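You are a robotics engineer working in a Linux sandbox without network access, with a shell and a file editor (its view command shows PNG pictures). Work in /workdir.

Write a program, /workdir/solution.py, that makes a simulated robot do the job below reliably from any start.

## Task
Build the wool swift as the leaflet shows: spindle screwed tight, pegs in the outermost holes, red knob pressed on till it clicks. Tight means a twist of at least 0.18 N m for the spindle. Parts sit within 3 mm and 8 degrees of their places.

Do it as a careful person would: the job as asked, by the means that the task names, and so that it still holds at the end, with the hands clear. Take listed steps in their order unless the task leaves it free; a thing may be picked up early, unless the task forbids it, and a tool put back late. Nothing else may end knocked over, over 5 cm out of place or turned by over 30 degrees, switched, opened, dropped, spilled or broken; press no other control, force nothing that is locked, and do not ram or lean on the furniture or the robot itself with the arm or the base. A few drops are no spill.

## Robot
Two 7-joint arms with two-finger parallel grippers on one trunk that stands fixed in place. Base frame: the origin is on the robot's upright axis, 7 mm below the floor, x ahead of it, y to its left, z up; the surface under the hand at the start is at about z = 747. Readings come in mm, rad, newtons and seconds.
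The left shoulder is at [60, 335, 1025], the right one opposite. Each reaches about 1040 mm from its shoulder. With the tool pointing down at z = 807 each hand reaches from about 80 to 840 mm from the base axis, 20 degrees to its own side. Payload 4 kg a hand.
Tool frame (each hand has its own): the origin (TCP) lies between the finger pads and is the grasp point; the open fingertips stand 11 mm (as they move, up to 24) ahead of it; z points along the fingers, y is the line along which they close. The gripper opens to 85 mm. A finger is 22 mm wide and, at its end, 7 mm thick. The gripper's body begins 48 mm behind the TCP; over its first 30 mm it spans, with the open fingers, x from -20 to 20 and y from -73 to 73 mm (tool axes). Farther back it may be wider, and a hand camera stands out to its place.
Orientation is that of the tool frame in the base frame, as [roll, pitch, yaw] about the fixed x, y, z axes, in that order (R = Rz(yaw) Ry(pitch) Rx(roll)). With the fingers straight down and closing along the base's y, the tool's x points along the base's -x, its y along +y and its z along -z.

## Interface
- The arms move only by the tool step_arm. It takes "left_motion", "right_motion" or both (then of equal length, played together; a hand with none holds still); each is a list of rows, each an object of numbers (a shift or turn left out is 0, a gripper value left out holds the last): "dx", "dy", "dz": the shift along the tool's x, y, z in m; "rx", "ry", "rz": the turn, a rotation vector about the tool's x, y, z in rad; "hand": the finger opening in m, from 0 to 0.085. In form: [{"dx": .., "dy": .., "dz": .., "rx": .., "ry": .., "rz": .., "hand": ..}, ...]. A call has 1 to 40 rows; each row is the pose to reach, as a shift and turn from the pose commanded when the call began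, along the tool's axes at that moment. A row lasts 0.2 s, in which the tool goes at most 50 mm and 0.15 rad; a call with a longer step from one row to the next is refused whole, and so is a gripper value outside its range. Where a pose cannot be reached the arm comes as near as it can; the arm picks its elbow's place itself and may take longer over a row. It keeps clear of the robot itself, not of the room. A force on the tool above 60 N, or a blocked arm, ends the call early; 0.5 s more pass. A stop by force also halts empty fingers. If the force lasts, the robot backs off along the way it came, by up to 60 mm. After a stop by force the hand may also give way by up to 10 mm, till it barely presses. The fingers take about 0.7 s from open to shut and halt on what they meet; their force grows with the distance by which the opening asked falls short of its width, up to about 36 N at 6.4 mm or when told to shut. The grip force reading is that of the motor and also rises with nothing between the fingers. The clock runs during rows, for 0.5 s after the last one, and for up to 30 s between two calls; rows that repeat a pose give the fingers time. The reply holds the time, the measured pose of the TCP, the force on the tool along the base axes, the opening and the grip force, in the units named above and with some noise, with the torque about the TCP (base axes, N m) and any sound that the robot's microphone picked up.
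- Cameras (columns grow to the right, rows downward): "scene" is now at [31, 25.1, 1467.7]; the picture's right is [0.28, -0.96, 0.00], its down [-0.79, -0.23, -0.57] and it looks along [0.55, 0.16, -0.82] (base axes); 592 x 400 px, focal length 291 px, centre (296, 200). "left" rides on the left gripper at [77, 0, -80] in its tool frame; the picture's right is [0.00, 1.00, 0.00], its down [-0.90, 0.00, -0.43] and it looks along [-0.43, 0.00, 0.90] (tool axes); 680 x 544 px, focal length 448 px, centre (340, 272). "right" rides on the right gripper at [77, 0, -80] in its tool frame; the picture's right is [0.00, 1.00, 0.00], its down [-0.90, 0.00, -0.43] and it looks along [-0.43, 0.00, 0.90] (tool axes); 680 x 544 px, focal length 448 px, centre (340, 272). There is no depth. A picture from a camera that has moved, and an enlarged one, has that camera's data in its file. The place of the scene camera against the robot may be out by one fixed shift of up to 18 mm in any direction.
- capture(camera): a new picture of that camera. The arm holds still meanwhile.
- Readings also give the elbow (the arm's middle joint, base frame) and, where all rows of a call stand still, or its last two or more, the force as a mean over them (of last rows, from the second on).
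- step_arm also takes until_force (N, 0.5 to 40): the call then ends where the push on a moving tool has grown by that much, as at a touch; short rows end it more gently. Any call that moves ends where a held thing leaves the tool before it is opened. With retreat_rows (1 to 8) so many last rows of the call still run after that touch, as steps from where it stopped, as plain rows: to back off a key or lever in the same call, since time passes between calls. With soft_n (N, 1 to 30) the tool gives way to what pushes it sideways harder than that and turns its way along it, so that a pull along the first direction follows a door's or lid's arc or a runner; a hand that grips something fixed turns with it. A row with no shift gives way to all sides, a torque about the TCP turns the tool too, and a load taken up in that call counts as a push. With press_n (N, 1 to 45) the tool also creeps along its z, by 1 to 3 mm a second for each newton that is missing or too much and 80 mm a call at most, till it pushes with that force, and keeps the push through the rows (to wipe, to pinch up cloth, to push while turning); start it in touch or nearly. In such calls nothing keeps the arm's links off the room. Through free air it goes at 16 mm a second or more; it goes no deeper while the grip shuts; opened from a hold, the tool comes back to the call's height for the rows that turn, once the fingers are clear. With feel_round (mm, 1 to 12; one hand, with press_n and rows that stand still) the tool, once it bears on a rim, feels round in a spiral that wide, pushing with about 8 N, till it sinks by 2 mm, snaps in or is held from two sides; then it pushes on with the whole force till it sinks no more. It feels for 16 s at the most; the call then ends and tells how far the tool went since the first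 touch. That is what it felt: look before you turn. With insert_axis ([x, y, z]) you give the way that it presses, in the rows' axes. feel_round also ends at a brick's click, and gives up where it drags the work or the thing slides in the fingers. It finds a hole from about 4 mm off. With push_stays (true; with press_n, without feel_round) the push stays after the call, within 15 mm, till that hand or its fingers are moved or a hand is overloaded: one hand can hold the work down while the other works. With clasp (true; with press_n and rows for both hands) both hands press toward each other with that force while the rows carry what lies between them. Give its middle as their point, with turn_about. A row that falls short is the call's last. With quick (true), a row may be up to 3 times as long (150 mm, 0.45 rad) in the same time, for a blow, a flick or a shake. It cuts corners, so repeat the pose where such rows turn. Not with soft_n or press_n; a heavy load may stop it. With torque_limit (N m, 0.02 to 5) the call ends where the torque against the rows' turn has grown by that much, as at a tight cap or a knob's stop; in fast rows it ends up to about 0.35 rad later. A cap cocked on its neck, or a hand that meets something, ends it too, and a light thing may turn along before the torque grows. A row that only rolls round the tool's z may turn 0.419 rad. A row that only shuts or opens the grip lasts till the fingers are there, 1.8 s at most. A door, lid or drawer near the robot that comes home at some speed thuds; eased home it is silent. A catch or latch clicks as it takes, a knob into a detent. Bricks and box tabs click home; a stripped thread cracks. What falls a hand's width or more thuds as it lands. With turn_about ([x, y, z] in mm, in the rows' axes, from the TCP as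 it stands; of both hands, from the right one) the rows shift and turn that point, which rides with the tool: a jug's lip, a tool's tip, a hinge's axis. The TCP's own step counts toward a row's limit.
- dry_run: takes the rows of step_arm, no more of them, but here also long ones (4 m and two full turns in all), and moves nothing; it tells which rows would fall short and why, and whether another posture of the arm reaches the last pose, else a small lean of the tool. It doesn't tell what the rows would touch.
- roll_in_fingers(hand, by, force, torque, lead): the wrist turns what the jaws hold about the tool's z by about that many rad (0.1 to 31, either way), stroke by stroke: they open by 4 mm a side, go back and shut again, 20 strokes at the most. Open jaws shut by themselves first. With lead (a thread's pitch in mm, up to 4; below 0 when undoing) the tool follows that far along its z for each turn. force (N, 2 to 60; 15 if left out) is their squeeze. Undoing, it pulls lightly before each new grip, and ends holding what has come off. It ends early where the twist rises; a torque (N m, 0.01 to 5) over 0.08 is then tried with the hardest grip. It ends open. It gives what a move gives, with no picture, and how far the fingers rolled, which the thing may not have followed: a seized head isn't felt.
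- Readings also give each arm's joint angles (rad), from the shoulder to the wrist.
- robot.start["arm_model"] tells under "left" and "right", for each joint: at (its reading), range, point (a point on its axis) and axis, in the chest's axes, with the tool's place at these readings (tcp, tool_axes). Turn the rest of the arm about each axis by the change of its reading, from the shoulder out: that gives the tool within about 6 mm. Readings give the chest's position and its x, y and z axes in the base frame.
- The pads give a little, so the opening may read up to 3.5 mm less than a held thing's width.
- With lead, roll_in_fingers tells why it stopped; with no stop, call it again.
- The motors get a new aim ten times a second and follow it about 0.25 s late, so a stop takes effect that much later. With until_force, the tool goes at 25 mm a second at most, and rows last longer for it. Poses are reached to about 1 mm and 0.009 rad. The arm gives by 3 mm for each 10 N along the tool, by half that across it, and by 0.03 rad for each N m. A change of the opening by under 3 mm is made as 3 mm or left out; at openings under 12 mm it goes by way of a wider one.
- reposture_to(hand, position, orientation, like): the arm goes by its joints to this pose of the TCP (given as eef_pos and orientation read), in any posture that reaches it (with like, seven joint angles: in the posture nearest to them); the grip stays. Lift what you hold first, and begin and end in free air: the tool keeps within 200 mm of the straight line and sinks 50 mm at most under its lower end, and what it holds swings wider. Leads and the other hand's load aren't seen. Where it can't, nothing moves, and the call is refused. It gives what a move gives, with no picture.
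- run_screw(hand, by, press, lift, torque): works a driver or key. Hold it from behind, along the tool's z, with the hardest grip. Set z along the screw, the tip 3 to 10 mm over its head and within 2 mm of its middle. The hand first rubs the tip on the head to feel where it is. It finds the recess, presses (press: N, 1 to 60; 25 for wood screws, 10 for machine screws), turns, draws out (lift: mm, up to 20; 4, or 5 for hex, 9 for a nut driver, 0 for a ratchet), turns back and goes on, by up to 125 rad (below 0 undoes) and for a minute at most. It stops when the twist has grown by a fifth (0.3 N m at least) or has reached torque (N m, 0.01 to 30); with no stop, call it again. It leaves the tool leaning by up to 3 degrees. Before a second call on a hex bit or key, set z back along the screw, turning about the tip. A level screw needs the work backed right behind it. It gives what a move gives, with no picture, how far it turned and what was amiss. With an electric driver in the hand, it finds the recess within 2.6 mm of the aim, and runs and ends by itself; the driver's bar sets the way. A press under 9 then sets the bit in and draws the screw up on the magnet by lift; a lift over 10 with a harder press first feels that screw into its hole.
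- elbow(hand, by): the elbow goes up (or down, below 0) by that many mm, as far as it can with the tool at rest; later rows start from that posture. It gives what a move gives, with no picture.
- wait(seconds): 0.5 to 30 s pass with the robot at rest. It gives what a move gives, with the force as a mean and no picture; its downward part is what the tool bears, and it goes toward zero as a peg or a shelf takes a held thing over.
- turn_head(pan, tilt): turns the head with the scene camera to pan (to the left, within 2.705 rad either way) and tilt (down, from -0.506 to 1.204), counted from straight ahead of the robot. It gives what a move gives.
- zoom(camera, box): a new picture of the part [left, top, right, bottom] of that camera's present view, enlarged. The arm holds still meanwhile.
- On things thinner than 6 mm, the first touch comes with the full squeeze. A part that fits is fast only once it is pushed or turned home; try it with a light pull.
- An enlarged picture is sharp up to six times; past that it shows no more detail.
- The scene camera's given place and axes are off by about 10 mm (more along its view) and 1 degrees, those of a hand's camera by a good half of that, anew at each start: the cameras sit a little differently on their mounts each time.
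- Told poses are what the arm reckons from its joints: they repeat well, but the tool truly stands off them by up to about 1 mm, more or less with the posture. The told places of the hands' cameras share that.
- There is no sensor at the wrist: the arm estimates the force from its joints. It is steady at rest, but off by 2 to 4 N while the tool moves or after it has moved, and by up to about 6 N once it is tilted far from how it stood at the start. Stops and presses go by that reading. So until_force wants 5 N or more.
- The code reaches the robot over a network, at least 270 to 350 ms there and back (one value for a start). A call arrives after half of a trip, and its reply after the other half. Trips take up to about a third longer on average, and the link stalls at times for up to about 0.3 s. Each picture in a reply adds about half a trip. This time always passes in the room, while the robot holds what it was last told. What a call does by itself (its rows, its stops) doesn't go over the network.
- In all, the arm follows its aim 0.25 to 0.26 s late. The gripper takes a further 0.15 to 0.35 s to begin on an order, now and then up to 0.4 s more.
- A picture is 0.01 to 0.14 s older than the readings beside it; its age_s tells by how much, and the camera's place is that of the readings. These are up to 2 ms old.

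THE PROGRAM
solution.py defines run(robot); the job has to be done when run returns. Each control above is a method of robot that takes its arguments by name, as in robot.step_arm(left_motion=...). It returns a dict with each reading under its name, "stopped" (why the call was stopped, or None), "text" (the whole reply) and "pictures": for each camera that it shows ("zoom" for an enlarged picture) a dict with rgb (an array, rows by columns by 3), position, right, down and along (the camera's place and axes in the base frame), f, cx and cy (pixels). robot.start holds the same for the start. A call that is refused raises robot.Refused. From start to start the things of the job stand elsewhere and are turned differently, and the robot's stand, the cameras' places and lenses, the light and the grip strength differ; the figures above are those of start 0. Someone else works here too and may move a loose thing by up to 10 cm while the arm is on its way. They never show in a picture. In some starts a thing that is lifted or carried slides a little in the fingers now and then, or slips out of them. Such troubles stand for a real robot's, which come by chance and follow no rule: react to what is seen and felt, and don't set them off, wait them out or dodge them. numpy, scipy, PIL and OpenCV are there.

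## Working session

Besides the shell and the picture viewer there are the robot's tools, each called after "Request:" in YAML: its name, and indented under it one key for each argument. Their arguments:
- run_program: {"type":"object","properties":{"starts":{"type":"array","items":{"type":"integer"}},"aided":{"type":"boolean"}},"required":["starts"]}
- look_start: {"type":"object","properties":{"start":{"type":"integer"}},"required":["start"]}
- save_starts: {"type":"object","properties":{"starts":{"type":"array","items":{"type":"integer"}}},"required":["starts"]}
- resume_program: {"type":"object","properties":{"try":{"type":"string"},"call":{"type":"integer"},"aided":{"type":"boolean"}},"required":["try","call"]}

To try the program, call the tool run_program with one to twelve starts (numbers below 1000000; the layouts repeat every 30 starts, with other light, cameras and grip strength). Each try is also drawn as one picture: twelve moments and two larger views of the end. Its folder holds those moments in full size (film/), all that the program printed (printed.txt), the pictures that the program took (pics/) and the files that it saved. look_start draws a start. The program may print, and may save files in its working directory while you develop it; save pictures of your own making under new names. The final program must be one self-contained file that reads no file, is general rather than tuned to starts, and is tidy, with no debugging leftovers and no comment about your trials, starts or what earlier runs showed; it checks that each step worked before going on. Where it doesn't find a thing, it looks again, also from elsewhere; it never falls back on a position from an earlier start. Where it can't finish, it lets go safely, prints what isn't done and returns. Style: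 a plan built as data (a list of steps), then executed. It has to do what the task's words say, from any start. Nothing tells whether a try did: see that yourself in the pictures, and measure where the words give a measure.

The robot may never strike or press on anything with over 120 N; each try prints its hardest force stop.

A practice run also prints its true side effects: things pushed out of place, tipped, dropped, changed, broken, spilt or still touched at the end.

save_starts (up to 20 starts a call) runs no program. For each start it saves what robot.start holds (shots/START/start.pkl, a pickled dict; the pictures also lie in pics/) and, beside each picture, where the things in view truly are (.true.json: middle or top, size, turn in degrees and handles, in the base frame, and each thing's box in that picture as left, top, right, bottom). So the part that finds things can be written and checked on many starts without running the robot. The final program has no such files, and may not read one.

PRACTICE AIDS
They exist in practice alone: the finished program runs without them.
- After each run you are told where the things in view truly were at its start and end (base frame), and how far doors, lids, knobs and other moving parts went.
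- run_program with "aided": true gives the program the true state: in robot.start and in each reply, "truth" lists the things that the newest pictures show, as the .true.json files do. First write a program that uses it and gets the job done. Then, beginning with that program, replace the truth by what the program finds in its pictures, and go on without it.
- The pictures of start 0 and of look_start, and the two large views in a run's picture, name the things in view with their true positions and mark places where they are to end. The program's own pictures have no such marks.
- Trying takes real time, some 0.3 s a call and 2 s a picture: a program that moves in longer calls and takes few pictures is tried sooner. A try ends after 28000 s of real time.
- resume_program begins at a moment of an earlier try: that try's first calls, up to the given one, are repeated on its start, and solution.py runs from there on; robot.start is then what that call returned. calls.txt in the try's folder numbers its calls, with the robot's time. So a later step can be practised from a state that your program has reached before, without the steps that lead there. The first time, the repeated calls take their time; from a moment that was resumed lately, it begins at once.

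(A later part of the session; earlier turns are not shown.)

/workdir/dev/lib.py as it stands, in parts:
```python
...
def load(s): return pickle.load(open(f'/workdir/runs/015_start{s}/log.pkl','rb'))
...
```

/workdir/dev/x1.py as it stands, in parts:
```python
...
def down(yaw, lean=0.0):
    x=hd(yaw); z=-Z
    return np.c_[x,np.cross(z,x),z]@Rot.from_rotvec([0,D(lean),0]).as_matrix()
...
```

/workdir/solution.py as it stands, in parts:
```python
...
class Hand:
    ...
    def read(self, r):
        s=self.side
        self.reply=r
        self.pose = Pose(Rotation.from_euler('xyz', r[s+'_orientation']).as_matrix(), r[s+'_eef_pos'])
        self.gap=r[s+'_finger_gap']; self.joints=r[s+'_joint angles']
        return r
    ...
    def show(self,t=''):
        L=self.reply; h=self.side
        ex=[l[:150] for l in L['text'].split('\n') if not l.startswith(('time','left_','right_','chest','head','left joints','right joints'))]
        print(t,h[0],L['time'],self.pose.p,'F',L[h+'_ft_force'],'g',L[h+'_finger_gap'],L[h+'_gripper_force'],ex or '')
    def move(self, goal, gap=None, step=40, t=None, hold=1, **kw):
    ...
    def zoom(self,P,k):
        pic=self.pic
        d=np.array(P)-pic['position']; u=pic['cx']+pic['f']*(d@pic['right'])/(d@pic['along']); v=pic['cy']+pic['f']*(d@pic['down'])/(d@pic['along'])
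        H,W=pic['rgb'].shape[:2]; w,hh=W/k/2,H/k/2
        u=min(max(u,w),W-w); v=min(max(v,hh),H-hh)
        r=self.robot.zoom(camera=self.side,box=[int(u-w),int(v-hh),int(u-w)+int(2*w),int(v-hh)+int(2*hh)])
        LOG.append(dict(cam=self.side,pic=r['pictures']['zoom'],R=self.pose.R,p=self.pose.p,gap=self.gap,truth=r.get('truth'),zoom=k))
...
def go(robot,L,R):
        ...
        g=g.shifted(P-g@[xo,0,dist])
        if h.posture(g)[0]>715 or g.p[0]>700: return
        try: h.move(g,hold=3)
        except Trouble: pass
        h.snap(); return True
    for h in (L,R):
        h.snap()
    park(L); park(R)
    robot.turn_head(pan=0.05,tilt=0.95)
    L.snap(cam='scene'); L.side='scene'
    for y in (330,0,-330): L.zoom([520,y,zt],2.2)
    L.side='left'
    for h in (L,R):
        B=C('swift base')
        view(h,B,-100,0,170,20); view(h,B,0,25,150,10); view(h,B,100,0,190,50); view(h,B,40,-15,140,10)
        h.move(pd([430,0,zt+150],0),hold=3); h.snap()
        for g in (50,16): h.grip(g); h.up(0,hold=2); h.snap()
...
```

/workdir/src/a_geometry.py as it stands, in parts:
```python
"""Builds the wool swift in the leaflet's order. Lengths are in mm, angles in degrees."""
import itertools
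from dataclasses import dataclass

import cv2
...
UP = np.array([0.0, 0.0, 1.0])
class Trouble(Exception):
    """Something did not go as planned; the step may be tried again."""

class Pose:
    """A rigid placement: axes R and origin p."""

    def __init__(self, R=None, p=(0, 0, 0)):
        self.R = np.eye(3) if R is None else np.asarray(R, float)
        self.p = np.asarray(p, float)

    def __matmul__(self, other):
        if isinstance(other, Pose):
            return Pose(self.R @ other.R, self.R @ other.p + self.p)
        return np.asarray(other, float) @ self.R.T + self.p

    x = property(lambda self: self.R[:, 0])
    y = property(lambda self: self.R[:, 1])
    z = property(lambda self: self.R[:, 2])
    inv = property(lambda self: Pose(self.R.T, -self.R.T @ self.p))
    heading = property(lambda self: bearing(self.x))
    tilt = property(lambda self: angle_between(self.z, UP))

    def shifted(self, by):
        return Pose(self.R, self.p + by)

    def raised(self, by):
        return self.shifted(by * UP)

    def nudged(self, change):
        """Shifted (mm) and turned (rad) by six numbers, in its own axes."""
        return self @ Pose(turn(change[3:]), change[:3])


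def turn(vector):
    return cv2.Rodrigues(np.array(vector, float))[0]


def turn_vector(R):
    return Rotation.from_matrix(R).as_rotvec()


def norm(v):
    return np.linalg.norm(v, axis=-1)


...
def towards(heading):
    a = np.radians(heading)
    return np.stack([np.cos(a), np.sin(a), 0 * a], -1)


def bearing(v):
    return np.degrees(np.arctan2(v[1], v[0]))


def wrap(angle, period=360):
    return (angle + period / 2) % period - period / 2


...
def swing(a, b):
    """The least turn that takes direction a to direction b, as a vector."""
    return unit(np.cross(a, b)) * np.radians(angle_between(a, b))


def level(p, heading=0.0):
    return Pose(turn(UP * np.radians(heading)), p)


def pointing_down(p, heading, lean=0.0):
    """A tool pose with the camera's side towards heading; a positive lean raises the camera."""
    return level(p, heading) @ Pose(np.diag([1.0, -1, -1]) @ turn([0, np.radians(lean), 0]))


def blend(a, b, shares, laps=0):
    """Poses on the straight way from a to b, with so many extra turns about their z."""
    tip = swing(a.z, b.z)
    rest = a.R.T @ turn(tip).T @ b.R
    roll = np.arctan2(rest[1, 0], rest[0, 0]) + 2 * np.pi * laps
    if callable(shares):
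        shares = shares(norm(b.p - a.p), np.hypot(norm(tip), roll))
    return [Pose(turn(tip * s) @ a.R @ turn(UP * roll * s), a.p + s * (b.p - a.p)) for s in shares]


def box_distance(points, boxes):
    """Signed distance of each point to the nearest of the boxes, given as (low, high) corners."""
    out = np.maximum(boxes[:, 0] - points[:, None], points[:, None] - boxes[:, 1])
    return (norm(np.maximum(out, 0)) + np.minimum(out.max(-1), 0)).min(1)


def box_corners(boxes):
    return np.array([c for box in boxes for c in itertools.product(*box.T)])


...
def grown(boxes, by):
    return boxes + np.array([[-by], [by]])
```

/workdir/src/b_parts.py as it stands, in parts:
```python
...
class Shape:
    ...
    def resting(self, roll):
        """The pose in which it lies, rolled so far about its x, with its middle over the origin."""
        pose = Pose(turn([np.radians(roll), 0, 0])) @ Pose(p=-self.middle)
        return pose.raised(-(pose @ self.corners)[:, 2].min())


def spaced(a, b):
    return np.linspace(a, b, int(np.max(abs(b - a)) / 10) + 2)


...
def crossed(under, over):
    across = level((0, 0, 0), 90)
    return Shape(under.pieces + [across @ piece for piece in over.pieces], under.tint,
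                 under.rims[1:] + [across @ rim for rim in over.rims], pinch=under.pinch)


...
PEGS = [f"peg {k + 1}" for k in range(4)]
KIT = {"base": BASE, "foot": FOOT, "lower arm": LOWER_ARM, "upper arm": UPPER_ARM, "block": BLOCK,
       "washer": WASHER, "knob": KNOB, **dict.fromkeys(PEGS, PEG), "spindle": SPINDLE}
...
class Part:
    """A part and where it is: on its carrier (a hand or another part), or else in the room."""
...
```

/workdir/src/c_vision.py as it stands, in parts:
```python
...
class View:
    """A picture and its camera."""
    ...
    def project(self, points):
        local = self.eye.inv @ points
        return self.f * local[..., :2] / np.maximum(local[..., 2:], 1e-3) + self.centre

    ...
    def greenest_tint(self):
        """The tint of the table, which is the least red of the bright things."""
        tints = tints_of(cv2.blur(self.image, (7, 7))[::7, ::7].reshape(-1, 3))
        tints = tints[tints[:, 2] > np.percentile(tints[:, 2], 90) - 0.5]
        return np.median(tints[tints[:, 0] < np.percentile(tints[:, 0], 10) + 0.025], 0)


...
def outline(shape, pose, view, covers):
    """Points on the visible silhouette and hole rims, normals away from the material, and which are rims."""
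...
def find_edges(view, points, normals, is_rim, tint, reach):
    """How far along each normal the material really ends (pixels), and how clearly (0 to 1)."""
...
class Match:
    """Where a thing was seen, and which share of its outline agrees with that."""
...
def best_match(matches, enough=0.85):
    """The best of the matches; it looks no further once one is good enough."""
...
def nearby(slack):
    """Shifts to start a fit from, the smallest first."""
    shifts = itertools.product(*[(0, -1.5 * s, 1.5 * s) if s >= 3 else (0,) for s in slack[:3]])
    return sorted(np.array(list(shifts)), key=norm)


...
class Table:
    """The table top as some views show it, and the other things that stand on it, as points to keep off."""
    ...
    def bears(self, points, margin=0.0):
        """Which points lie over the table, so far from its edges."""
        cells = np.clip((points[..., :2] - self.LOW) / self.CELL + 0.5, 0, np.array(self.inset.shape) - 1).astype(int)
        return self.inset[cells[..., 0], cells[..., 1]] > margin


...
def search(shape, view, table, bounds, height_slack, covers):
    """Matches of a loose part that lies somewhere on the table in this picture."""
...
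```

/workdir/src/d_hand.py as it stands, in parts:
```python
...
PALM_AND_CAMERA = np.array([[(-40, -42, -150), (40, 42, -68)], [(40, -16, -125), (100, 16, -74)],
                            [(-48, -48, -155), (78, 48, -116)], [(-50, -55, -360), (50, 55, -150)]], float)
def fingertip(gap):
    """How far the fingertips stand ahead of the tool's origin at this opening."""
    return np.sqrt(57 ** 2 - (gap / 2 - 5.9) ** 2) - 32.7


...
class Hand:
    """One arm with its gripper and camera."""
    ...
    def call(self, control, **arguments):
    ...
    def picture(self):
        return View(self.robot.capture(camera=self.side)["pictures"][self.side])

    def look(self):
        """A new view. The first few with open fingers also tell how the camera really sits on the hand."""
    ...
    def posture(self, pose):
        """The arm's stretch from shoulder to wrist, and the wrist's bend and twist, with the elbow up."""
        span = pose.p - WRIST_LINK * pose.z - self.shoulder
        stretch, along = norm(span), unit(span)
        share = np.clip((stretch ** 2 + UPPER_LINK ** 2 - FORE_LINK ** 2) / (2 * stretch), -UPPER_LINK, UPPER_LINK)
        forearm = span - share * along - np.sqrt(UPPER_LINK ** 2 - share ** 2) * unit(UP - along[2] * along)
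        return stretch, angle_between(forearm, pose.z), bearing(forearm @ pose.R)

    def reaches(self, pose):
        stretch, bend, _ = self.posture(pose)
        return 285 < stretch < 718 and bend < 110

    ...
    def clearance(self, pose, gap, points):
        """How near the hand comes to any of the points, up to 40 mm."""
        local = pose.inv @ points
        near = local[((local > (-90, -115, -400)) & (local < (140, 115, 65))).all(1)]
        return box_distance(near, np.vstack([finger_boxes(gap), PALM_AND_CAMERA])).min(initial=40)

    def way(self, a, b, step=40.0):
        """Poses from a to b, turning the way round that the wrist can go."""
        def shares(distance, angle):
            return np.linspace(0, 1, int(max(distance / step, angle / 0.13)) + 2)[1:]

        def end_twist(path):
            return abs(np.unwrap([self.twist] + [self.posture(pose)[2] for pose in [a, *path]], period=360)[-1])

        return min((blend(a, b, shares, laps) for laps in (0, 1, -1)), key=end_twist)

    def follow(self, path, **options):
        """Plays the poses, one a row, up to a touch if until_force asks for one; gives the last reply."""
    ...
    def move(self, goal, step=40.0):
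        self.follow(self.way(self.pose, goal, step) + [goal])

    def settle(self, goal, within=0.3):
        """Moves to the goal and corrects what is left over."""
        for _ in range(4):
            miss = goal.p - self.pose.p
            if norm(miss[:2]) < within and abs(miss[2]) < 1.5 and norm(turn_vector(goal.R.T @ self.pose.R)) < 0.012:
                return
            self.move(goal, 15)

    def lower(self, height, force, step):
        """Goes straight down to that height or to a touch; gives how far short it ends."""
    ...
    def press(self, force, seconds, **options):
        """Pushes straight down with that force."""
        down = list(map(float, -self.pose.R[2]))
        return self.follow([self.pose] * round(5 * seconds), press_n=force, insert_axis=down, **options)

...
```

```bash
cd /workdir && cat > src/e_bench.py <<'E'


# ---------------------------------------------------------------- looking and moving among the parts

ROUGH_TABLE_HEIGHT = 747.0


def cheapest(options, what):
    """The option of least cost among (cost, ...) tuples, without the cost."""
    cost, *option = min(options, key=lambda option: option[0], default=(np.inf,))
    if cost == np.inf:
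        raise NoWay(f"there is no way to {what}")
    return option


class Bench:
    """What is known of the table and the parts, and how the hands get about without touching them."""

    def __init__(self, robot):
        self.robot = robot
        self.hands = self.left, self.right = Hand(robot, "left"), Hand(robot, "right")
        self.parts = {name: Part(name, shape) for name, shape in KIT.items()}
        self.table = None
        self.head_error = Pose()

    def others(self, part):
        return [other for other in self.parts.values() if other.place and other is not part]

    def obstacles(self, part=None, above=-np.inf):
        points = np.vstack([self.table.clutter, *(other.skin for other in self.others(part))])
        return points[points[:, 2] > above]

    def covers(self, part=None, margin=1.0):
        return [(other.pose, grown(other.shape.boxes, margin)) for other in self.others(part)]

    def is_free(self, hand, pose, points):
        """Whether the hand and its load can be at this pose with room to spare."""
        room = hand.clearance(pose, hand.gap, points)
        if hand.load:
            corners = hand.load.shape.corners
            box = np.array([(corners.min(0), corners.max(0))])
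            room = box_distance((pose @ hand.load.place).inv @ points, box).min(initial=room)
        return room > 12 and hand.reaches(pose)

    def travel(self, hand, goal):
        """Goes up as far as needed, across, and down to the goal; the other hand makes room unless it holds the work."""
        other = self.left if hand is self.right else self.right
        if other.load or not other.is_shut:
            self.park(other)
        self.fly(hand, goal)

    def fly(self, hand, goal):
        points, start = self.obstacles(hand.load), hand.pose
        for height in np.arange(min(start.p[2], goal.p[2]), self.table.height + 420, 20):
            a, b = (pose.raised(max(0, height - pose.p[2])) for pose in (start, goal))
            if all(self.is_free(hand, pose, points) for pose in [a, *hand.way(a, b, 15)]):
                hand.follow(hand.way(start, a) + hand.way(a, b) + blend(b, goal, spaced(0, 1 + b.p[2] - goal.p[2])[1:]
                                                                        / (1 + b.p[2] - goal.p[2])) + [goal])
                return hand.settle(goal, 2)
        raise NoWay(f"there is no free way for the {hand.side} hand")

    def park(self, hand):
        rest = pointing_down((330, 450 * hand.sign, ROUGH_TABLE_HEIGHT + 370), -90 * hand.sign)
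        if norm(hand.pose.p - rest.p) > 20:
            self.fly(hand, rest) if self.table else hand.move(rest)

    def view_of(self, point, distance, leans=(15, 30, 45), hands=None):
        """A picture of the point from a hand's camera."""
        points = self.obstacles()

        def options():
            for hand, heading, lean in itertools.product(hands or self.hands, range(0, 360, 30), leans):
                pose = pointing_down((0, 0, 0), heading, lean)
                pose = pose.shifted(point - pose @ hand.mount @ (0, -0.17 * distance, distance))
                cost = hand.strain(pose) + abs(lean - leans[0]) / 30 + norm(pose.p - hand.pose.p) / 400
                if cost < np.inf and (hand.load or self.is_free(hand, pose, points)):
                    yield cost + abs(wrap(heading - hand.pose.heading)) / 400 + 5 * bool(hand.load), hand, pose

        hand, pose = cheapest(options(), "look there")
        self.travel(hand, pose)
        if not hand.load:
            hand.grip(85)
        return hand.look()

    def overviews(self):
        """Enlarged pictures of the whole table from the head."""
        for hand in self.hands:
            self.park(hand)
        self.left.call("turn_head", pan=0.05, tilt=0.9)
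        whole = View(self.robot.capture(camera="scene")["pictures"]["scene"])
        size = np.round(whole.size / 2)
        views = []
        for y in (0, 380, -380):
            corner = np.clip(np.round(whole.project((590, y, ROUGH_TABLE_HEIGHT)) - size / 2), 0, whole.size - size)
            box = [int(k) for k in (*corner, *(corner + size))]
            views.append(View(self.robot.zoom(camera="scene", box=box)["pictures"]["zoom"]))
        for view in views:
            view.eye, view.table_tint = self.head_error @ view.eye, views[0].greenest_tint()
        return views

    def sightings(self, part, views):
        """Where the head's pictures seem to show a loose part, the likeliest first."""
        matches = [match for view in views
                   for match in search(part.shape, view, self.table, self.table.bounds, 15, self.covers(part))]
        return [match.pose for match in sorted(matches, key=lambda m: -m.support)[:4] if match.support > 0.45]

    def check(self, part, view, slack=None, frame=None, covers=(), needed=SEEN):
        """Whether the view shows the part about where it should be; if so, its place is brought up to date."""
        covers = [*self.covers(part), *covers]
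        if slack is None and not part.shape.is_round:
            slack = (4, 4, 1, 0.5, 0.5, 3)
        elif slack is None and part.pose.tilt > 45:
            slack = (3, 3, 1, 5, 0, 5)
        elif slack is None and part.shape is PEG:
            # It may lean in its hole, and its lower half mirrors the block too well to be seen.
            slack, frame = (1, 1, 0.5, 5, 5, 0), Pose(p=(0, 0, 8))
            covers.append((part.pose, np.array([[(-60, -60, 49), (60, 60, 50)]])))
        slack = slack or (3, 3, 0.5, 1, 1, 0)
        match = best_match(fit(part.shape, part.pose @ Pose(p=shift), view, slack, covers, frame)
                           for shift in nearby(slack) @ (frame or Pose()).R.T)
        if match.support >= needed:
            part.put(match.pose, part.carrier)
        return match.support >= needed

    def examine(self, part, point, height_slack=1):
        """Whether a close look finds the part at or near the point."""
        for _ in range(2):
            view = self.view_of(point, 270 if part.shape.is_round else 350)
            if part.place and self.check(part, view):
                return True
            bounds = point - 320, point + 320
            match = best_match(search(part.shape, view, self.table, bounds, height_slack, self.covers(part)))
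            if match.support < SEEN:
                return False
            moved, point = norm(match.pose @ part.shape.middle - point), match.pose @ part.shape.middle
            if moved < 50 and match.support > SEEN + 0.1:
                part.put(match.pose)
                return True
        return False

    def find(self, part, views=None, height_slack=1):
        """Looks for a part where it was, then from the head, then all over the table from close by."""
        def spots():
            if part.place:
                yield np.r_[part.middle[:2], self.table.height + 20]
            yield from (pose @ part.shape.middle for pose in self.sightings(part, views or self.overviews()))
            grid = np.array([(x, y, self.table.height) for y in range(-500, 700, 220) for x in (350, 550, 750)])
            yield from grid[self.table.bears(grid)]

        for spot in spots():
            with suppress(NoWay):
                if self.examine(part, spot, height_slack):
                    return spot
        raise Trouble(f"the {part.name} is nowhere to be seen")

    def survey(self):
        """Finds the table and the parts, and puts the head's camera right by what the hands see."""
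        views = self.overviews()
        self.table = Table(views, ROUGH_TABLE_HEIGHT)
        for hand in self.hands:
            for x in (480, 540):
                self.view_of(np.array([x, 100 * hand.sign, self.table.height]), 350, (30, 15), [hand])
        large = [part for part in self.parts.values() if not part.shape.is_round]
        spots = np.array([self.find(part, views, height_slack=12) for part in large])
        middles = np.array([part.middle for part in large])
        self.head_error = Pose(p=np.median(middles - spots, 0)) @ self.head_error
        self.table.height = np.median([part.pose.p[2] for part in large])
        for name, place in PLACES_ON_BLOCK.items():
            self.parts[name].place, self.parts[name].carrier = Pose(p=place), self.parts["block"]
        self.check_block(either_way=True)
        views = self.overviews()
        self.find(self.parts["spindle"], views)
        self.table = Table(views, self.table.height, self.covers(margin=22))

    def check_block(self, either_way=False):
        """Looks at what stands on the block, which also tells which way round that lies."""
        block = self.parts["block"]
        riders = [part for part in self.parts.values() if part.carrier is block]
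        view = self.view_of(block.middle, 330)
        self.check(block, view)
        if either_way:
            ways = block.pose, block.pose @ level((0, 0, 0), 180)
            block.put(max(ways, key=lambda pose: sum(
                fit(part.shape, pose @ part.place, view, (3, 3, 1, 1, 1, 0)).support for part in riders)))
        for part in riders:
            self.check(part, view)
E
python - <<'E'
s=open('/workdir/src/e_bench.py').read()
a=s.index("                hand.follow(hand.way(start, a)"); b=s.index("                return hand.settle(goal, 2)")
s=s[:a]+"                hand.follow(hand.way(start, a) + hand.way(a, b) + blend(b, goal, 30) + [goal])\n"+s[b:]
open('/workdir/src/e_bench.py','w').write(s)
s=open('/workdir/src/a_geometry.py').read()
a=s.index('def blend'); b=s.index('def box_distance')
s=s[:a]+'''def blend(a, b, step, laps=0):
    """Poses on the straight way from a to b, at most a step apart, with so many extra turns about their z."""
    tip = swing(a.z, b.z)
    rest = a.R.T @ turn(tip).T @ b.R
    roll = np.arctan2(rest[1, 0], rest[0, 0]) + 2 * np.pi * laps
    count = int(max(norm(b.p - a.p) / step, np.hypot(norm(tip), roll) / np.clip(step / 300, 0.05, 0.13))) + 1
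    return [Pose(turn(tip * s) @ a.R @ turn(UP * roll * s), a.p + s * (b.p - a.p))
            for s in np.arange(1, count + 1) / count]


'''+s[b:]
s=s.replace("import itertools\n","import itertools\nfrom contextlib import suppress\n").replace('''class Pose:''','''class NoWay(Trouble):
    """No pose or path within reach and clear of everything was found."""


class Pose:''')
open('/workdir/src/a_geometry.py','w').write(s)
s=open('/workdir/src/d_hand.py').read()
s=s.replace('''        def shares(distance, angle):
            return np.linspace(0, 1, int(max(distance / step, angle / 0.13)) + 2)[1:]

''','').replace("blend(a, b, shares, laps)","blend(a, b, step, laps)")
open('/workdir/src/d_hand.py','w').write(s)
E
cat > src/f_handling.py <<'E'


# ---------------------------------------------------------------- picking and placing

def grips(shape, pose):
    """The ways to take hold of a part that lies so: (cost, the tool's pose in the part's frame)."""
    height, width, bite = shape.pinch
    floor, tip = (pose @ shape.corners)[:, 2].min(), fingertip(width)
    if not shape.is_round:
        ways = [((back - 35) / 40 + lean / 30, back, heading, lean)
                for back in (35, 55, 75) for heading in (0, 180) for lean in (0, 20, 35)]
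    elif pose.tilt < 30:
        ways = [(lean / 10, 0, heading, lean) for heading in ANY_HEADING for lean in (0, 25)]
    else:
        ways = [(abs(lean - 45) / 30, 0, heading, side * lean) for heading in range(0, 360, 90)
                for side in (1, -1) for lean in (36, 45, 54, 70, 90, 110, 135)]
    for cost, back, heading, lean in ways:
        grip = pointing_down(height * UP - back * towards(heading), heading, lean) @ Pose(p=(0, 0, bite - tip))
        tool = pose @ grip
        if tool.z[2] < -0.55 and (abs(tool.y[2]) < 0.2 or lean == 0):
            sunk = floor + 1.5 + 4.3 - (tool @ [(6.7, 0, tip - 4.3), (-6.7, 0, tip - 4.3)])[:, 2].min()
            yield cost + 2 * max(0, -tool.x[2] - 0.3), grip @ Pose(p=(0, 0, max(0, sunk) / tool.z[2]))


class Handler(Bench):
    """Takes parts up and puts them down."""

    def access(self, hand, tool, width, points):
        """What it costs to come straight down to this pose round something so wide, and the opening to use."""
        strain = hand.strain(tool, tool.raised(60))
        if strain == np.inf or (tool @ box_corners(PALM_AND_CAMERA))[:, 2].min() < self.table.height + 6:
            return np.inf, None
        options = []
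        for play in (22, 14, 8):
            room = min(hand.clearance(tool.raised(lift), width + play, points) for lift in (0, 25, 60))
            options.append((strain + 8 / play + (12 / room if room > 2.5 else np.inf), width + play))
        return min(options)

    def points_about(self, part, pose):
        """The obstacles that stand higher than the part's underside at this pose."""
        return self.obstacles(part, above=(pose @ part.shape.corners)[:, 2].min() + 4)

    def best_goal(self, hand, part, grip, goals):
        """The cost and the number of the goal that suits this grip best."""
        strains = [hand.strain(goal @ grip) for goal in goals]
        best = np.inf, 0
        for k in np.argsort(strains):
            if strains[k] + 0.8 >= best[0]:
                break
            points = self.points_about(part, goals[k])
            best = min(best, (self.access(hand, goals[k] @ grip, part.shape.pinch[1], points)[0], k))
        return best

    def transfers(self, part, pose, goals, hands):
        """The ways to take a part from this pose to one of the goals: (cost, hand, grip, opening)."""
        points = self.points_about(part, pose)
        picks = []
        for (cost, grip), hand in itertools.product(grips(part.shape, pose), hands):
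            effort, gap = self.access(hand, pose @ grip, part.shape.pinch[1], points)
            picks.append((cost + effort, hand, grip, gap))
        best = np.inf
        for cost, hand, grip, gap in sorted(picks, key=lambda pick: pick[0]):
            if cost + 1 >= best:
                break
            cost += self.best_goal(hand, part, grip, goals)[0]
            best = min(best, cost)
            yield cost, hand, grip, gap

    def pick(self, part, goals, hands):
        """Takes a part up so that it can be put at one of the goals; gives the hand."""
        hand, grip, gap = cheapest(self.transfers(part, part.pose, goals, hands), f"take the {part.name}")
        self.travel(hand, (part.pose @ grip).raised(70))
        hand.grip(85 if part.shape is not PEG else gap)
        if not self.check(part, hand.look()):
            raise Trouble(f"the {part.name} is not where it was")
        tool = part.pose @ grip
        effort, gap = self.access(hand, tool, part.shape.pinch[1], self.points_about(part, part.pose))
        if effort == np.inf:
            raise Trouble(f"the {part.name} cannot be taken as planned")
        hand.grip(gap)
        hand.settle(tool.raised(70), 0.6)
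        if hand.lower(tool.p[2], 8, 4) > 3:
            raise Trouble(f"the fingers met something on the way to the {part.name}")
        hand.settle(tool, 0.8)
        hand.grip(0)
        if not -4 < hand.gap - part.shape.pinch[1] < 5:
            raise Trouble(f"the fingers did not close on the {part.name}")
        hand.load, part.place, part.carrier = part, grip.inv, hand
        hand.move(hand.pose.shifted(30 * (part.pose.z if part.pose.tilt < 30 else UP)), 8)
        return hand

    def check_load(self, hand, view):
        """Sees how the load sits in the fingers, in which it may have slid."""
        part = hand.load
        pinch = part.place.inv @ Pose(p=(0, 0, 12))
        if not self.check(part, view, (3, 0.5, 3, 0.7, 3, 0.5), pinch, needed=0.45):
            raise Trouble(f"the {part.name} is not seen in the fingers")

    def let_go(self, hand, play=14):
        """Opens the fingers a little and lifts them off."""
        if hand.load:
            hand.load.put(hand.load.pose)
            hand.load = None
        hand.grip(min(85, hand.gap + play))
        hand.move(hand.pose.raised(75), 15)

    def lay_down(self, hand, goals):
        """Puts the load on the table at the handiest of the goals."""
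        part = hand.load
        goal = goals[cheapest([self.best_goal(hand, part, part.place.inv, goals)], f"put the {part.name} down")[0]]
        self.travel(hand, (goal @ part.place.inv).raised(35))
        self.check_load(hand, hand.look())
        tool = goal @ part.place.inv
        hand.settle(tool.raised(25), 1)
        hand.lower(tool.p[2] - 0.5, 6, 2)
        self.let_go(hand)
        if not self.check(part, hand.look()):
            self.find(part)

    def free_spots(self, part):
        """Places on the table, in easy reach, with the most room about them."""
        grid = np.array([(x, y, self.table.height) for x in range(400, 700, 30) for y in range(-360, 361, 30)])
        grid = grid[self.table.bears(grid, 90)]
        room = KDTree(self.obstacles(part)[:, :2]).query(grid[:, :2])[0]
        for _ in range(4):
            spot = grid[np.argmax(room)]
            room[norm(grid - spot) < 100] = 0
            yield spot

    def take(self, part, goals, hands):
        """Gets a part into a hand, ready for one of the goals; one that lies awkwardly is first laid down anew."""
        hand = part.carrier if part.carrier in self.hands else None
        if hand and self.best_goal(hand, part, part.place.inv, goals)[0] < np.inf:
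            return hand
        if not hand:
            with suppress(NoWay):
                return self.pick(part, goals, hands)
        rest = part.shape.resting(90 if 90 in part.shape.rests else 0)
        stops = [level(spot, heading) @ rest for spot in self.free_spots(part) for heading in range(0, 360, 45)]
        costs = [min((way[0] for way in self.transfers(part, stop, goals, hands)), default=np.inf) for stop in stops]
        stops = [stop for stop, cost in zip(stops, costs) if cost < min(costs) + 1]
        self.lay_down(hand or self.pick(part, stops, [h for h in self.hands if not h.is_shut]), stops)
        return self.pick(part, goals, hands)

    def push_down(self, hand, point, force):
        """Presses on a point with the shut fingertips; gives what was heard."""
        points = self.obstacles(above=point[2] + 4)
        tools = [pointing_down(point + fingertip(0) * UP, heading) for heading in ANY_HEADING]
        tool, = cheapest([(hand.strain(tool) + 12 / max(hand.clearance(tool, 0, points), 0.1), tool) for tool in tools],
                         "press there")
        self.travel(hand, tool.raised(25))
        hand.grip(0)
        hand.settle(tool.raised(10), 0.6)
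        hand.lower(tool.p[2] - 1, 6, 1.5)
        reply = hand.press(force, 3)
        hand.move(tool.raised(40), 8)
        hand.grip(85)
        return str(reply.get("heard", ""))
E
cat > src/g_build.py <<'E'


# ---------------------------------------------------------------- building

SWEEP = 250.0           # room that the turning arms need
HOLD_RADIUS = 140.0     # where an arm is held against the push on a peg
TIGHT = 0.3             # N m


@dataclass
class Joint:
    """How a part sits on its carrier: how high, at which headings, and how far it goes down from the first touch."""
    carrier: str
    height: float
    headings: tuple
    depth: float
    force: float = 7.0
    radius: float = 0.0

    def seats(self, direction=0):
        return [level(self.radius * towards(direction) + self.height * UP, heading) for heading in self.headings]


JOINTS = {
    "foot": Joint("base", 0, (90, 270), 18),
    "spindle": Joint("base", 9.5, ANY_HEADING, 8.5, force=6),
    "washer": Joint("base", 58, ANY_HEADING, 36),
    "lower arm": Joint("base", 67, ANY_HEADING, 27),
    "upper arm": Joint("lower arm", 0, (90, 270), 19),
    "knob": Joint("lower arm", 18.5, ANY_HEADING, 8.5),
    **dict.fromkeys(PEGS, Joint("lower arm", 2, ANY_HEADING, 14, force=12, radius=OUTER_HOLE)),
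}


class Builder(Handler):
    """The steps of the leaflet."""

    def __init__(self, robot):
        super().__init__(robot)
        self.stand, self.arms = self.parts["base"], self.parts["lower arm"]

    def foot_holds(self, stand):
        """Poses for a hand that holds the end of a foot and leans away from the spindle: (cost, hand, pose)."""
        for hand, quarter, lean in itertools.product(self.hands, range(4), (50, 42)):
            outward = stand.heading + 90 * quarter
            if hand.sign * towards(outward)[1] > 0.2:
                pose = pointing_down(stand.p + 112 * towards(outward) + 13 * UP, outward + 180, lean)
                pose = pose @ Pose(p=(0, 0, 5 - fingertip(30)))
                yield hand.strain(pose, pose.raised(60)) + (50 - lean) / 20, hand, pose

    def choose_site(self):
        """Where the swift can stand on bare table and turn freely, in easy reach of both hands."""
        points = self.obstacles(self.stand)
        anything = KDTree(points[:, :2])
        tall = KDTree(points[points[:, 2] > self.table.height + 55, :2])
        feet = np.array([r * towards(heading) for heading in (0, 90, 180, 270) for r in (0, 35, 70, 100, 130)])
        options = []
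        for x, y, heading in itertools.product(range(380, 700, 15), range(-150, 300, 15), range(0, 90, 15)):
            site = level((x, y, self.table.height), heading)
            if self.table.bears(site @ feet, 20).all():
                room, sweep = anything.query((site @ feet)[:, :2])[0].min(), tall.query((x, y))[0]
                cost = (norm(np.array([x - 520, y - 60]) / 150) ** 2 + (max(0, 75 - room) / 25) ** 3
                        + (max(0, SWEEP + 30 - sweep) / 25) ** 3 + (not self.table.bears(site @ feet, 40).all()))
                options.append((cost, site))
        options = sorted(options, key=lambda option: option[0])[:150]
        return cheapest([(cost + min(hold[0] for hold in self.foot_holds(site)), site) for cost, site in options],
                        "stand the swift")[0]

    def lay_base(self):
        site = self.choose_site()
        goals = [site @ level((0, 0, 0), heading) for heading in (0, 90, 180, 270)]
        self.lay_down(self.take(self.stand, goals, self.hands), goals)
        if norm(self.stand.pose.p - site.p) > 12:
            raise Trouble("the base did not stay where it was put")

    def check_carrier(self, carrier, view):
        if carrier is self.stand:
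            return self.check(carrier, view, (4, 4, 1, 0.3, 0.3, 3))
        return self.check(carrier, view, (3, 3, 1, 1, 1, 5))

    def misfit(self, part):
        """How far a part is off its seat: sideways, and upwards."""
        joint = JOINTS[part.name]
        place = self.parts[joint.carrier].pose.inv @ part.pose
        seats = [seat for direction in (0, 90, 180, 270) for seat in joint.seats(direction)]
        ends = [(0, 0, 0), (0, 0, 25) if part.shape.is_round else (25, 0, 0)]
        aside = min(norm((place @ ends - seat @ ends)[:, :2]).mean() for seat in seats)
        return aside, place.p[2] - joint.height

    def mount(self, name, seats=None, hands=None):
        """Takes a part, lines it up over its seat by eye, and lowers it there by feel."""
        part, joint = self.parts[name], JOINTS[name]
        carrier, seats = self.parts[joint.carrier], seats or joint.seats()
        aside, proud = self.misfit(part)
        if part.carrier in self.hands or aside > 4 or not -6 < proud < joint.depth - 3:
            hand = self.take(part, [carrier.pose @ seat for seat in seats], hands or self.hands)
            number, = cheapest([self.best_goal(hand, part, part.place.inv, [carrier.pose @ seat for seat in seats])],
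                               f"fit the {name}")
            self.insert(hand, carrier, seats[number], joint)
            self.let_go(hand)
        part.put(part.pose, carrier)

    def insert(self, hand, carrier, seat, joint):
        part = hand.load

        def tool(lift):
            return (carrier.pose @ seat @ part.place.inv).raised(lift)

        self.travel(hand, tool(joint.depth + 35) @ Pose(p=(0, 0 if part.shape.is_round else 45, 0)))
        view = hand.look()
        self.check_load(hand, view)
        if not self.check_carrier(carrier, view):
            raise Trouble(f"the seat of the {part.name} is not where it was")
        hand.settle(tool(joint.depth + 14), 1)
        view = hand.look()
        self.check_load(hand, view)
        self.check_carrier(carrier, view)
        hand.settle(tool(joint.depth + 5))
        hand.lower(tool(-2.5).p[2], joint.force, 1.5)
        if hand.pose.p[2] > tool(joint.depth - 5).p[2]:
            hand.press(joint.force + 2, 1, feel_round=4)
            hand.lower(tool(-2.5).p[2], joint.force, 1.5)
        if hand.pose.p[2] > tool(min(joint.depth - 4, 8)).p[2]:
            raise Trouble(f"the {part.name} did not go down")

    def measure(self, part, hand):
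        """How far a fitted part stands proud of its seat, by a slanting look at it and its carrier."""
        view = self.view_of(part.middle, 250, (-20, -10, 0), [hand])
        slack = (1, 1, 4, 1, 1, 0) if part.shape.is_round else (2, 2, 4, 1, 3, 3)
        if not (self.check_carrier(part.carrier, view) and self.check(part, view, slack, needed=0.45)):
            part.put(part.pose)
            raise Trouble(f"the {part.name} is not seen in its place")
        aside, proud = self.misfit(part)
        if aside > 4:
            part.put(part.pose)
            raise Trouble(f"the {part.name} is beside its place")
        return proud

    def press_home(self, name):
        """Looks whether a part is right down, and presses on it till it is."""
        part = self.parts[name]
        for force in (12, 22, 35, None):
            if self.measure(part, self.right) < 1.8:
                return
            if force:
                spot = 0 if part.shape in (PEG, FOOT) else 19
                self.push_down(self.right, part.pose @ (spot, 0, part.shape.size[2]), force)
        part.put(part.pose)
        raise Trouble(f"the {name} stands proud")

    def fit_part(self, name, seats=None, hands=None):
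        self.mount(name, seats, hands)
        self.press_home(name)

    def cross(self, name):
        """Fits a bar into the notch of its mate; from then on the two count as one part."""
        self.fit_part(name)
        over = self.parts.pop(name)
        over.carrier.shape = crossed(over.carrier.shape, over.shape)

    def grasp_fixed(self, hand, tool, gap, width):
        """Takes hold of something that is to stay on the swift."""
        hand.grip(gap)
        hand.settle(tool.raised(50), 0.6)
        if hand.lower(tool.p[2], 8, 4) > 3:
            raise Trouble("the fingers met something on the way to their hold")
        hand.settle(tool, 0.5)
        hand.grip(0)
        if abs(hand.gap - width) > 4:
            raise Trouble("the fingers found no hold")

    def screw_in_spindle(self):
        """One hand holds a foot while the other turns the spindle till it is tight."""
        spindle = self.parts["spindle"]
        self.mount("spindle")
        points = self.obstacles(self.stand)
        holder, hold, gap = cheapest([(cost + effort, hand, self.stand.pose.inv @ pose, gap)
                                      for cost, hand, pose in self.foot_holds(self.stand.pose)
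                                      for effort, gap in [self.access(hand, pose, 30, points)]], "hold the base")
        driver = self.right if holder is self.left else self.left
        grip, = cheapest([(driver.strain(spindle.pose @ grip) + cost, grip)
                          for cost, grip in grips(SPINDLE, spindle.pose)], "turn the spindle")
        for hand, place, opening, width in ((holder, hold, gap, 30), (driver, None, 60, 38)):
            place = place or level((0, 0, spindle.place.p[2] - 1), spindle.place.heading) @ grip
            self.travel(hand, (self.stand.pose @ place).raised(80))
            hand.grip(85)
            if not self.check_carrier(self.stand, hand.look()):
                raise Trouble("the base is not where it was")
            self.grasp_fixed(hand, self.stand.pose @ place, opening, width)
        for _ in range(4):
            reply = driver.call("roll_in_fingers", hand=driver.side, by=18, force=15, torque=TIGHT, lead=1.0)
            if reply["stopped"]:
                break
        for hand in (driver, holder):
            self.let_go(hand)
        spindle.place = level((0, 0, 5))
        if self.measure(spindle, driver) > -3 or "rose to the torque" not in reply["text"]:
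            raise Trouble("the spindle is not tight")

    def fit_lower_arm(self):
        """It goes on pointing so that the upper arm can still be lifted off the table."""
        seats = JOINTS["lower arm"].seats()
        waiting = KDTree(self.parts["upper arm"].skin[:, :2])
        room = [min(120, waiting.query((self.stand.pose @ seat @ LOWER_ARM.skin)[:, :2])[0].min()) for seat in seats]
        self.fit_part("lower arm", [seat for seat, gap in zip(seats, room) if gap > max(room) - 10])

    def click_on_knob(self):
        knob = self.parts["knob"]
        self.mount("knob")
        self.measure(knob, self.right)
        if not any(self.push_down(self.right, knob.pose @ (0, 0, 22), force) for force in (35, 45)):
            raise Trouble("the knob did not click")

    def empty_holes(self):
        """The directions, on the arms, of the outer holes that have no peg yet."""
        filled = [bearing(part.place.p) for part in map(self.parts.get, PEGS) if part.carrier is self.arms]
        return [way for way in (0, 90, 180, 270) if all(abs(wrap(way - other)) > 45 for other in filled)]

    def turn_arms(self, holes):
        """The left hand takes the arm opposite one of these holes, brings it to its own side, midway between two
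        feet, and keeps hold of it. Gives that hole."""
        hand, arms = self.left, self.arms
        points = self.obstacles(arms, above=arms.pose.p[2])

        def options():
            for hole, quarter, flip in itertools.product((0, 90, 180, 270), range(4), (0, 180)):
                hold = pointing_down((fingertip(30) - 2) * UP - HOLD_RADIUS * towards(hole), hole + flip)
                end = self.stand.pose.heading + 45 + 90 * quarter
                angle = wrap(end - 180 - hole - arms.pose.heading)
                if abs(wrap(end - 90)) < 62 and (hole in holes or abs(angle) > 45):
                    effort, gap = self.access(hand, arms.pose @ hold, 30, points)
                    effort += hand.strain(*(arms.pose @ level((0, 0, 0), a) @ hold for a in spaced(0, angle)))
                    yield effort + abs(angle) / 60 + 100 * (hole not in holes), hole, hold, gap, end

        for _ in range(3):
            if hand.is_shut:
                self.let_go(hand)
            hole, hold, gap, end = cheapest(options(), "hold an arm")
            self.travel(hand, (arms.pose @ hold).raised(90))
            hand.grip(85)
            if not self.check_carrier(arms, hand.look()):
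                raise Trouble("the arms are not where they were")
            self.grasp_fixed(hand, arms.pose @ hold, gap, 30)
            hub, angle = level(arms.pose.p), wrap(end - 180 - hole - arms.pose.heading)
            turns = [hub @ level((0, 0, 0), a) @ hub.inv for a in np.linspace(0, angle, int(abs(angle) / 4) + 2)]
            hand.follow([each @ hand.pose for each in turns + turns[-1:]])
            arms.put(turns[-1] @ arms.pose, self.stand)
            if hole in holes:
                return hole
        raise Trouble("no empty hole could be brought round")

    def fit_peg(self, name):
        self.parts[name].put(self.parts[name].pose) if self.parts[name].carrier is self.arms else None
        hole = self.turn_arms(self.empty_holes())
        self.fit_part(name, JOINTS[name].seats(hole), [self.right])
        self.let_go(self.left)

    def stand_clear(self):
        for hand in self.hands:
            if hand.is_shut:
                self.let_go(hand)
        for hand in self.hands:
            self.park(hand)

    def take_stock(self):
        """After trouble: frees the hands of what they only held, and finds everything anew."""
        for hand in self.hands:
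            hand.call("wait", seconds=0.5)
            if hand.load and hand.gap > hand.load.shape.pinch[1] - 5:
                hand.move(hand.pose.raised(40), 10)
            elif hand.is_shut:
                self.let_go(hand)
        for part in self.parts.values():
            if part.place and not part.carrier:
                self.find(part)
        if self.parts["block"].place:
            self.check_block()


PLAN = [
    ("find the parts", Builder.survey),
    ("lay the base where there is room", Builder.lay_base),
    ("cross the foot over the base", Builder.cross, "foot"),
    ("screw the spindle in tight", Builder.screw_in_spindle),
    ("put the washer on", Builder.fit_part, "washer"),
    ("put the lower arm on", Builder.fit_lower_arm),
    ("cross the upper arm over it", Builder.cross, "upper arm"),
    ("press the knob on till it clicks", Builder.click_on_knob),
    *[(f"push {name} into an outermost hole", Builder.fit_peg, name) for name in PEGS],
    ("stand clear", Builder.stand_clear),
]
ATTEMPTS = 4


def carry_out(builder, title, step, *arguments):
    for attempt in range(ATTEMPTS):
        try:
            if attempt:
                builder.take_stock()
            step(builder, *arguments)
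            return True
        except Trouble as trouble:
            print(f"{title}: {trouble}")
    return False


def run(robot):
    builder = Builder(robot)
    for number, entry in enumerate(PLAN):
        if not carry_out(builder, *entry):
            print("Not done:", "; ".join(title for title, *_ in PLAN[number:]))
            with suppress(Trouble):
                builder.stand_clear()
            return
    print("The swift is built.")
E
cat > dev/suffix.py <<'E'


# ================= DEV ONLY =================
import pickle as _pk, time as _tm, traceback as _tb, os as _os
np.set_printoptions(precision=1, suppress=True, linewidth=200)
_S = dict(n=0, t=0, k=0)
_LOG = None
def _log(*a):
    global _LOG
    _LOG = _LOG or open('trace.txt', 'w')
    print('%d %.0f' % (_S['n'], _S['t']), *a, file=_LOG, flush=True)
def _ps(p): return '%s h%.1f t%.1f' % (p.p, p.heading, min(p.tilt, 180 - p.tilt))
class _Robot:
    def __init__(s, r): s.r = r; s.start = r.start; s.Refused = r.Refused
    def __getattr__(s, name):
        def f(**kw):
            _S['n'] += 1
            rep = getattr(s.r, name)(**kw)
            _S['t'] = rep.get('time', _S['t'])
            if 'truth' in rep and name in ('capture', 'zoom'): _S['truth'] = rep['truth']
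            side = 'left' if 'left_motion' in kw or kw.get('hand') == 'left' else 'right'
            if name in ('capture', 'zoom'): return rep
            ex = [l[:260] for l in rep['text'].split('\n') if not l.startswith(('time', 'left_', 'right_', 'chest', 'head', 'left joints', 'right joints'))]
            ex = [l.replace('the force on the tool changed by as much as was asked', 'touch') for l in ex]
            o = {k: v for k, v in kw.items() if 'motion' not in k and k != 'insert_axis'}
            m = kw.get(side + '_motion', [{}])
            if o or ex or m[0].get('hand') == 0: _log('   ', name[:4], side[0], rep[side + '_eef_pos'], 'F', rep[side + '_ft_force'], 'g', rep[side + '_finger_gap'], o or '', ex or '')
            return rep
        return f
_fit0 = fit
def fit(shape, guess, view, slack, covers=(), frame=None, reach=12):
    m = _fit0(shape, guess, view, slack, covers, frame, reach)
    if m.support >= _S.get('best', (Match(),))[0].support: _S['best'] = m, covers
    return m
def _wrap(cls, name, before=None, after=None):
    f = getattr(cls, name)
    def g(self, *a, **k):
        b = before(self, *a, **k) if before else None
        r = f(self, *a, **k)
        if after: after(self, b, r, *a, **k)
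        return r
    setattr(cls, name, g)
def _draw(view, shape, m, covers, name):
    im = cv2.resize(np.clip((view.image ** (2 / 3))[..., ::-1], 0, 255).astype(np.uint8), None, fx=1.5, fy=1.5)
    p, n, r = outline(shape, m.pose, view, covers)
    if len(p):
        o, c = find_edges(view, p, n, r, shape.tint, 2)
        for q, ok in zip(view.project(p), (abs(o) < 1.6) & (c > .25)):
            cv2.circle(im, tuple(np.round(((q + .5) * 1.5 - .5) * 8).astype(int)), 10, (0, 255, 0) if ok else (255, 0, 255), -1, cv2.LINE_AA, 3)
    cv2.imwrite('fit_%03d_%s.jpg' % (_S['n'], name.replace(' ', '')), im, [cv2.IMWRITE_JPEG_QUALITY, 80])
def _b_check(self, part, *a, **k): _S.pop('best', None); return part.pose, part.place
def _a_check(self, b, r, part, view, *a, **k):
    m, cov = _S['best']; held = part.carrier in self.hands
    fr = part.carrier.pose if held else Pose()
    tr = ''
    T = [t for t in _S.get('truth', []) if norm(np.array(t['centre']) - m.pose @ part.shape.middle) < 30 and part.name.rstrip(' 1234').split()[-1] in t['name']]
    if T: tr = 'ERR %s' % min((m.pose @ part.shape.middle - t['centre'] for t in T), key=norm)
    _log('  see', part.name, 'HELD' if held else '', 'ok' if r else 'FAIL', '%.2f' % m.support, _ps(m.pose), 'd', (m.pose.p - b[0].p) @ fr.R, np.degrees(turn_vector(m.pose.R @ b[0].R.T)) @ fr.R, tr)
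    if m.support < 0.8: _draw(view, part.shape, m, cov, part.name)
_wrap(Bench, 'check', _b_check, _a_check)
_wrap(Bench, 'examine', None, lambda s, b, r, part, point, *a, **k: _log(' examine', part.name, point, r, _ps(part.pose) if r else ''))
_wrap(Handler, 'pick', lambda s, part, *a: _log(' pick', part.name), lambda s, b, r, part, *a: _log(' picked', r.side, _ps(r.pose), 'twist %.0f/%.0f' % (r.twist, r.posture(r.pose)[2])))
_wrap(Builder, 'insert', lambda s, hand, *a: _log(' insert', hand.load.name), lambda s, b, r, hand, *a: _log(' inserted', _ps(hand.pose), np.array(s.misfit(hand.load))))
_wrap(Builder, 'measure', None, lambda s, b, r, part, *a: _log(' MEASURE', part.name, np.array(s.misfit(part))))
_wrap(Builder, 'choose_site', None, lambda s, b, r: _log(' site', _ps(r), 'table %.1f' % s.table.height, [len(h.mounts) for h in s.hands], s.head_error.p))
_wrap(Hand, 'lower', None, lambda s, b, r, *a: _log('   short %.1f' % r))
_carry0 = carry_out
def _state(b):
    return dict(parts={k: (p.place and (p.place.R, p.place.p), getattr(p.carrier, 'name', None) or getattr(p.carrier, 'side', None)) for k, p in b.parts.items()},
                table=b.table and b.table.__dict__, head=(b.head_error.R, b.head_error.p), hands=[(h.mounts, h.table_tints, h.is_shut) for h in b.hands],
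                poses=[(h.pose.R, h.pose.p, h.twist, h.gap) for h in b.hands])
def carry_out(builder, title, step, *arguments):
    _log('STEP', title, 'cpu %.0f' % _tm.process_time())
    _S['k'] += 1
    if _S['k'] in (2,): _pk.dump(_state(builder), open('state%d.pkl' % _S['k'], 'wb'))
    def st(*a):
        try: return step(*a)
        except Trouble as e: _log('TROUBLE', e); _pk.dump(_state(builder), open('state_trouble.pkl', 'wb')); raise
    return _carry0(builder, title, st, *arguments)
_run0 = run
def run(robot):
    try: _run0(_Robot(robot))
    except Exception: print(_tb.format_exc()[-700:])
    _log('END cpu %.0f' % _tm.process_time())
E
cat > dev/mk.sh <<'E'
#!/bin/sh
cd /workdir; cat src/*.py dev/suffix.py > solution.py; [ -n "$1" ] && echo "del PLAN[$1:-1]" >> solution.py; python -c "import solution" && wc -l solution.py
E
chmod +x dev/mk.sh; dev/mk.sh
```

```text
1400 solution.py
```

Request:
run_program:
  starts: [23,0]
  aided: true

```text
start 23: the program ran to its end; ended at 72 s after 42 calls; force stops 0; side effects: none; picture: runs/017_start23/film.png
truly, at the start (base frame, mm): swift base middle [548.0, 8.0, 741.0], turned 88.0 degrees; cross foot middle [563.0, 203.0, 741.0], turned 9.0 degrees; thick washer middle [510.0, -384.0, 757.0], turned 174.0 degrees; swift arm middle [545.0, 311.0, 740.0], turned 0.0 degrees; swift arm middle [481.0, 390.0, 740.0], turned 0.0 degrees; skein peg middle [437.0, -311.0, 794.0], turned 174.0 degrees; skein peg middle [487.0, -317.0, 794.0], turned 174.0 degrees; skein peg middle [537.0, -322.0, 794.0], turned 174.0 degrees; skein peg middle [587.0, -327.0, 794.0], turned 174.0 degrees; spindle middle [404.0, -193.0, 751.0], turned 5.0 degrees; red knob middle [577.0, -391.0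, 763.0], turned -96.0 degrees; drilled block middle [508.0, -354.0, 745.0], turned -96.0 degrees; leaflet middle [806.0, -63.0, 865.0], turned -101.0 degrees
truly, at the end (base frame, mm): swift base middle [548.0, 8.0, 741.0], turned 88.0 degrees; cross foot middle [563.0, 203.0, 741.0], turned 9.0 degrees; thick washer middle [510.0, -384.0, 757.0], turned 174.0 degrees; swift arm middle [545.0, 311.0, 740.0], turned 0.0 degrees; swift arm middle [481.0, 390.0, 740.0], turned 0.0 degrees; skein peg middle [437.0, -311.0, 794.0], turned 174.0 degrees; skein peg middle [487.0, -317.0, 794.0], turned 174.0 degrees; skein peg middle [537.0, -322.0, 794.0], turned 174.0 degrees; skein peg middle [587.0, -327.0, 794.0], turned 174.0 degrees; spindle middle [404.0, -193.0, 751.0], turned 5.0 degrees; red knob middle [577.0, -391.0, 763.0], turned -96.0 degrees; drilled block middle [508.0, -354.0, 745.0], turned -96.0 degrees
^^^^^
  File "solution.py", line 1311, in run
    if not carry_out(builder, *entry):
           ~~~~~~~~~^^^^^^^^^^^^^^^^^
  File "solution.py", line 1395, in carry_out
    return _carry0(builder, title, st, *arguments)
  File "solution.py", line 1301, in carry_out
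    step(builder, *arguments)
    ~~~~^^^^^^^^^^^^^^^^^^^^^
  File "solution.py", line 1393, in st
    try: return step(*a)
                ~~~~^^^^
  File "solution.py", line 1071, in lay_base
    site = self.choose_site()
  File "solution.py", line 1355, in g
    r = f(self, *a, **k)
  File "solution.py", line 1055, in choose_site
    anything = KDTree(points[:, :2])
               ^^^^^^
NameError: name 'KDTree' is not defined

start 0: the program ran to its end; ended at 86 s after 43 calls; force stops 0; side effects: none; picture: runs/017_start0/film.png
truly, at the start (base frame, mm): swift base middle [426.0, 121.0, 756.0], turned 22.0 degrees; cross foot middle [515.0, 279.0, 756.0], turned 9.0 degrees; thick washer middle [484.0, -199.0, 771.0], turned 151.0 degrees; swift arm middle [542.0, 575.0, 755.0], turned 4.0 degrees; swift arm middle [497.0, 512.0, 755.0], turned 5.0 degrees; skein peg middle [446.0, -104.0, 809.0], turned 151.0 degrees; skein peg middle [490.0, -128.0, 809.0], turned 151.0 degrees; skein peg middle [533.0, -152.0, 809.0], turned 151.0 degrees; skein peg middle [577.0, -177.0, 809.0], turned 151.0 degrees; spindle middle [591.0, 14.0, 765.0], turned 101.0 degrees; red knob middle [543.0, -232.0, 778.0], turned -119.0 degrees; drilled block middle [494.0, -171.0, 760.0], turned -119.0 degrees; leaflet middle [837.0, 26.0, 880.0], turned -87.0 degrees
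truly, at the end (base frame, mm): swift base middle [426.0, 121.0, 756.0], turned 22.0 degrees; cross foot middle [515.0, 279.0, 756.0], turned 9.0 degrees; thick washer middle [484.0, -199.0, 771.0], turned 151.0 degrees; swift arm middle [542.0, 575.0, 755.0], turned 4.0 degrees; swift arm middle [497.0, 512.0, 755.0], turned 5.0 degrees; skein peg middle [446.0, -104.0, 809.0], turned 151.0 degrees; skein peg middle [490.0, -128.0, 809.0], turned 151.0 degrees; skein peg middle [533.0, -152.0, 809.0], turned 151.0 degrees; skein peg middle [577.0, -177.0, 809.0], turned 151.0 degrees; spindle middle [591.0, 14.0, 765.0], turned 101.0 degrees; red knob middle [543.0, -232.0, 778.0], turned -119.0 degrees; leaflet middle [837.0, 26.0, 880.0], turned -87.0 degrees; drilled block middle [494.0, -171.0, 760.0], turned -119.0 degrees
^^^^^
  File "solution.py", line 1311, in run
    if not carry_out(builder, *entry):
           ~~~~~~~~~^^^^^^^^^^^^^^^^^
  File "solution.py", line 1395, in carry_out
    return _carry0(builder, title, st, *arguments)
  File "solution.py", line 1301, in carry_out
    step(builder, *arguments)
    ~~~~^^^^^^^^^^^^^^^^^^^^^
  File "solution.py", line 1393, in st
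    try: return step(*a)
                ~~~~^^^^
  File "solution.py", line 1071, in lay_base
    site = self.choose_site()
  File "solution.py", line 1355, in g
    r = f(self, *a, **k)
  File "solution.py", line 1055, in choose_site
    anything = KDTree(points[:, :2])
               ^^^^^^
NameError: name 'KDTree' is not defined
```

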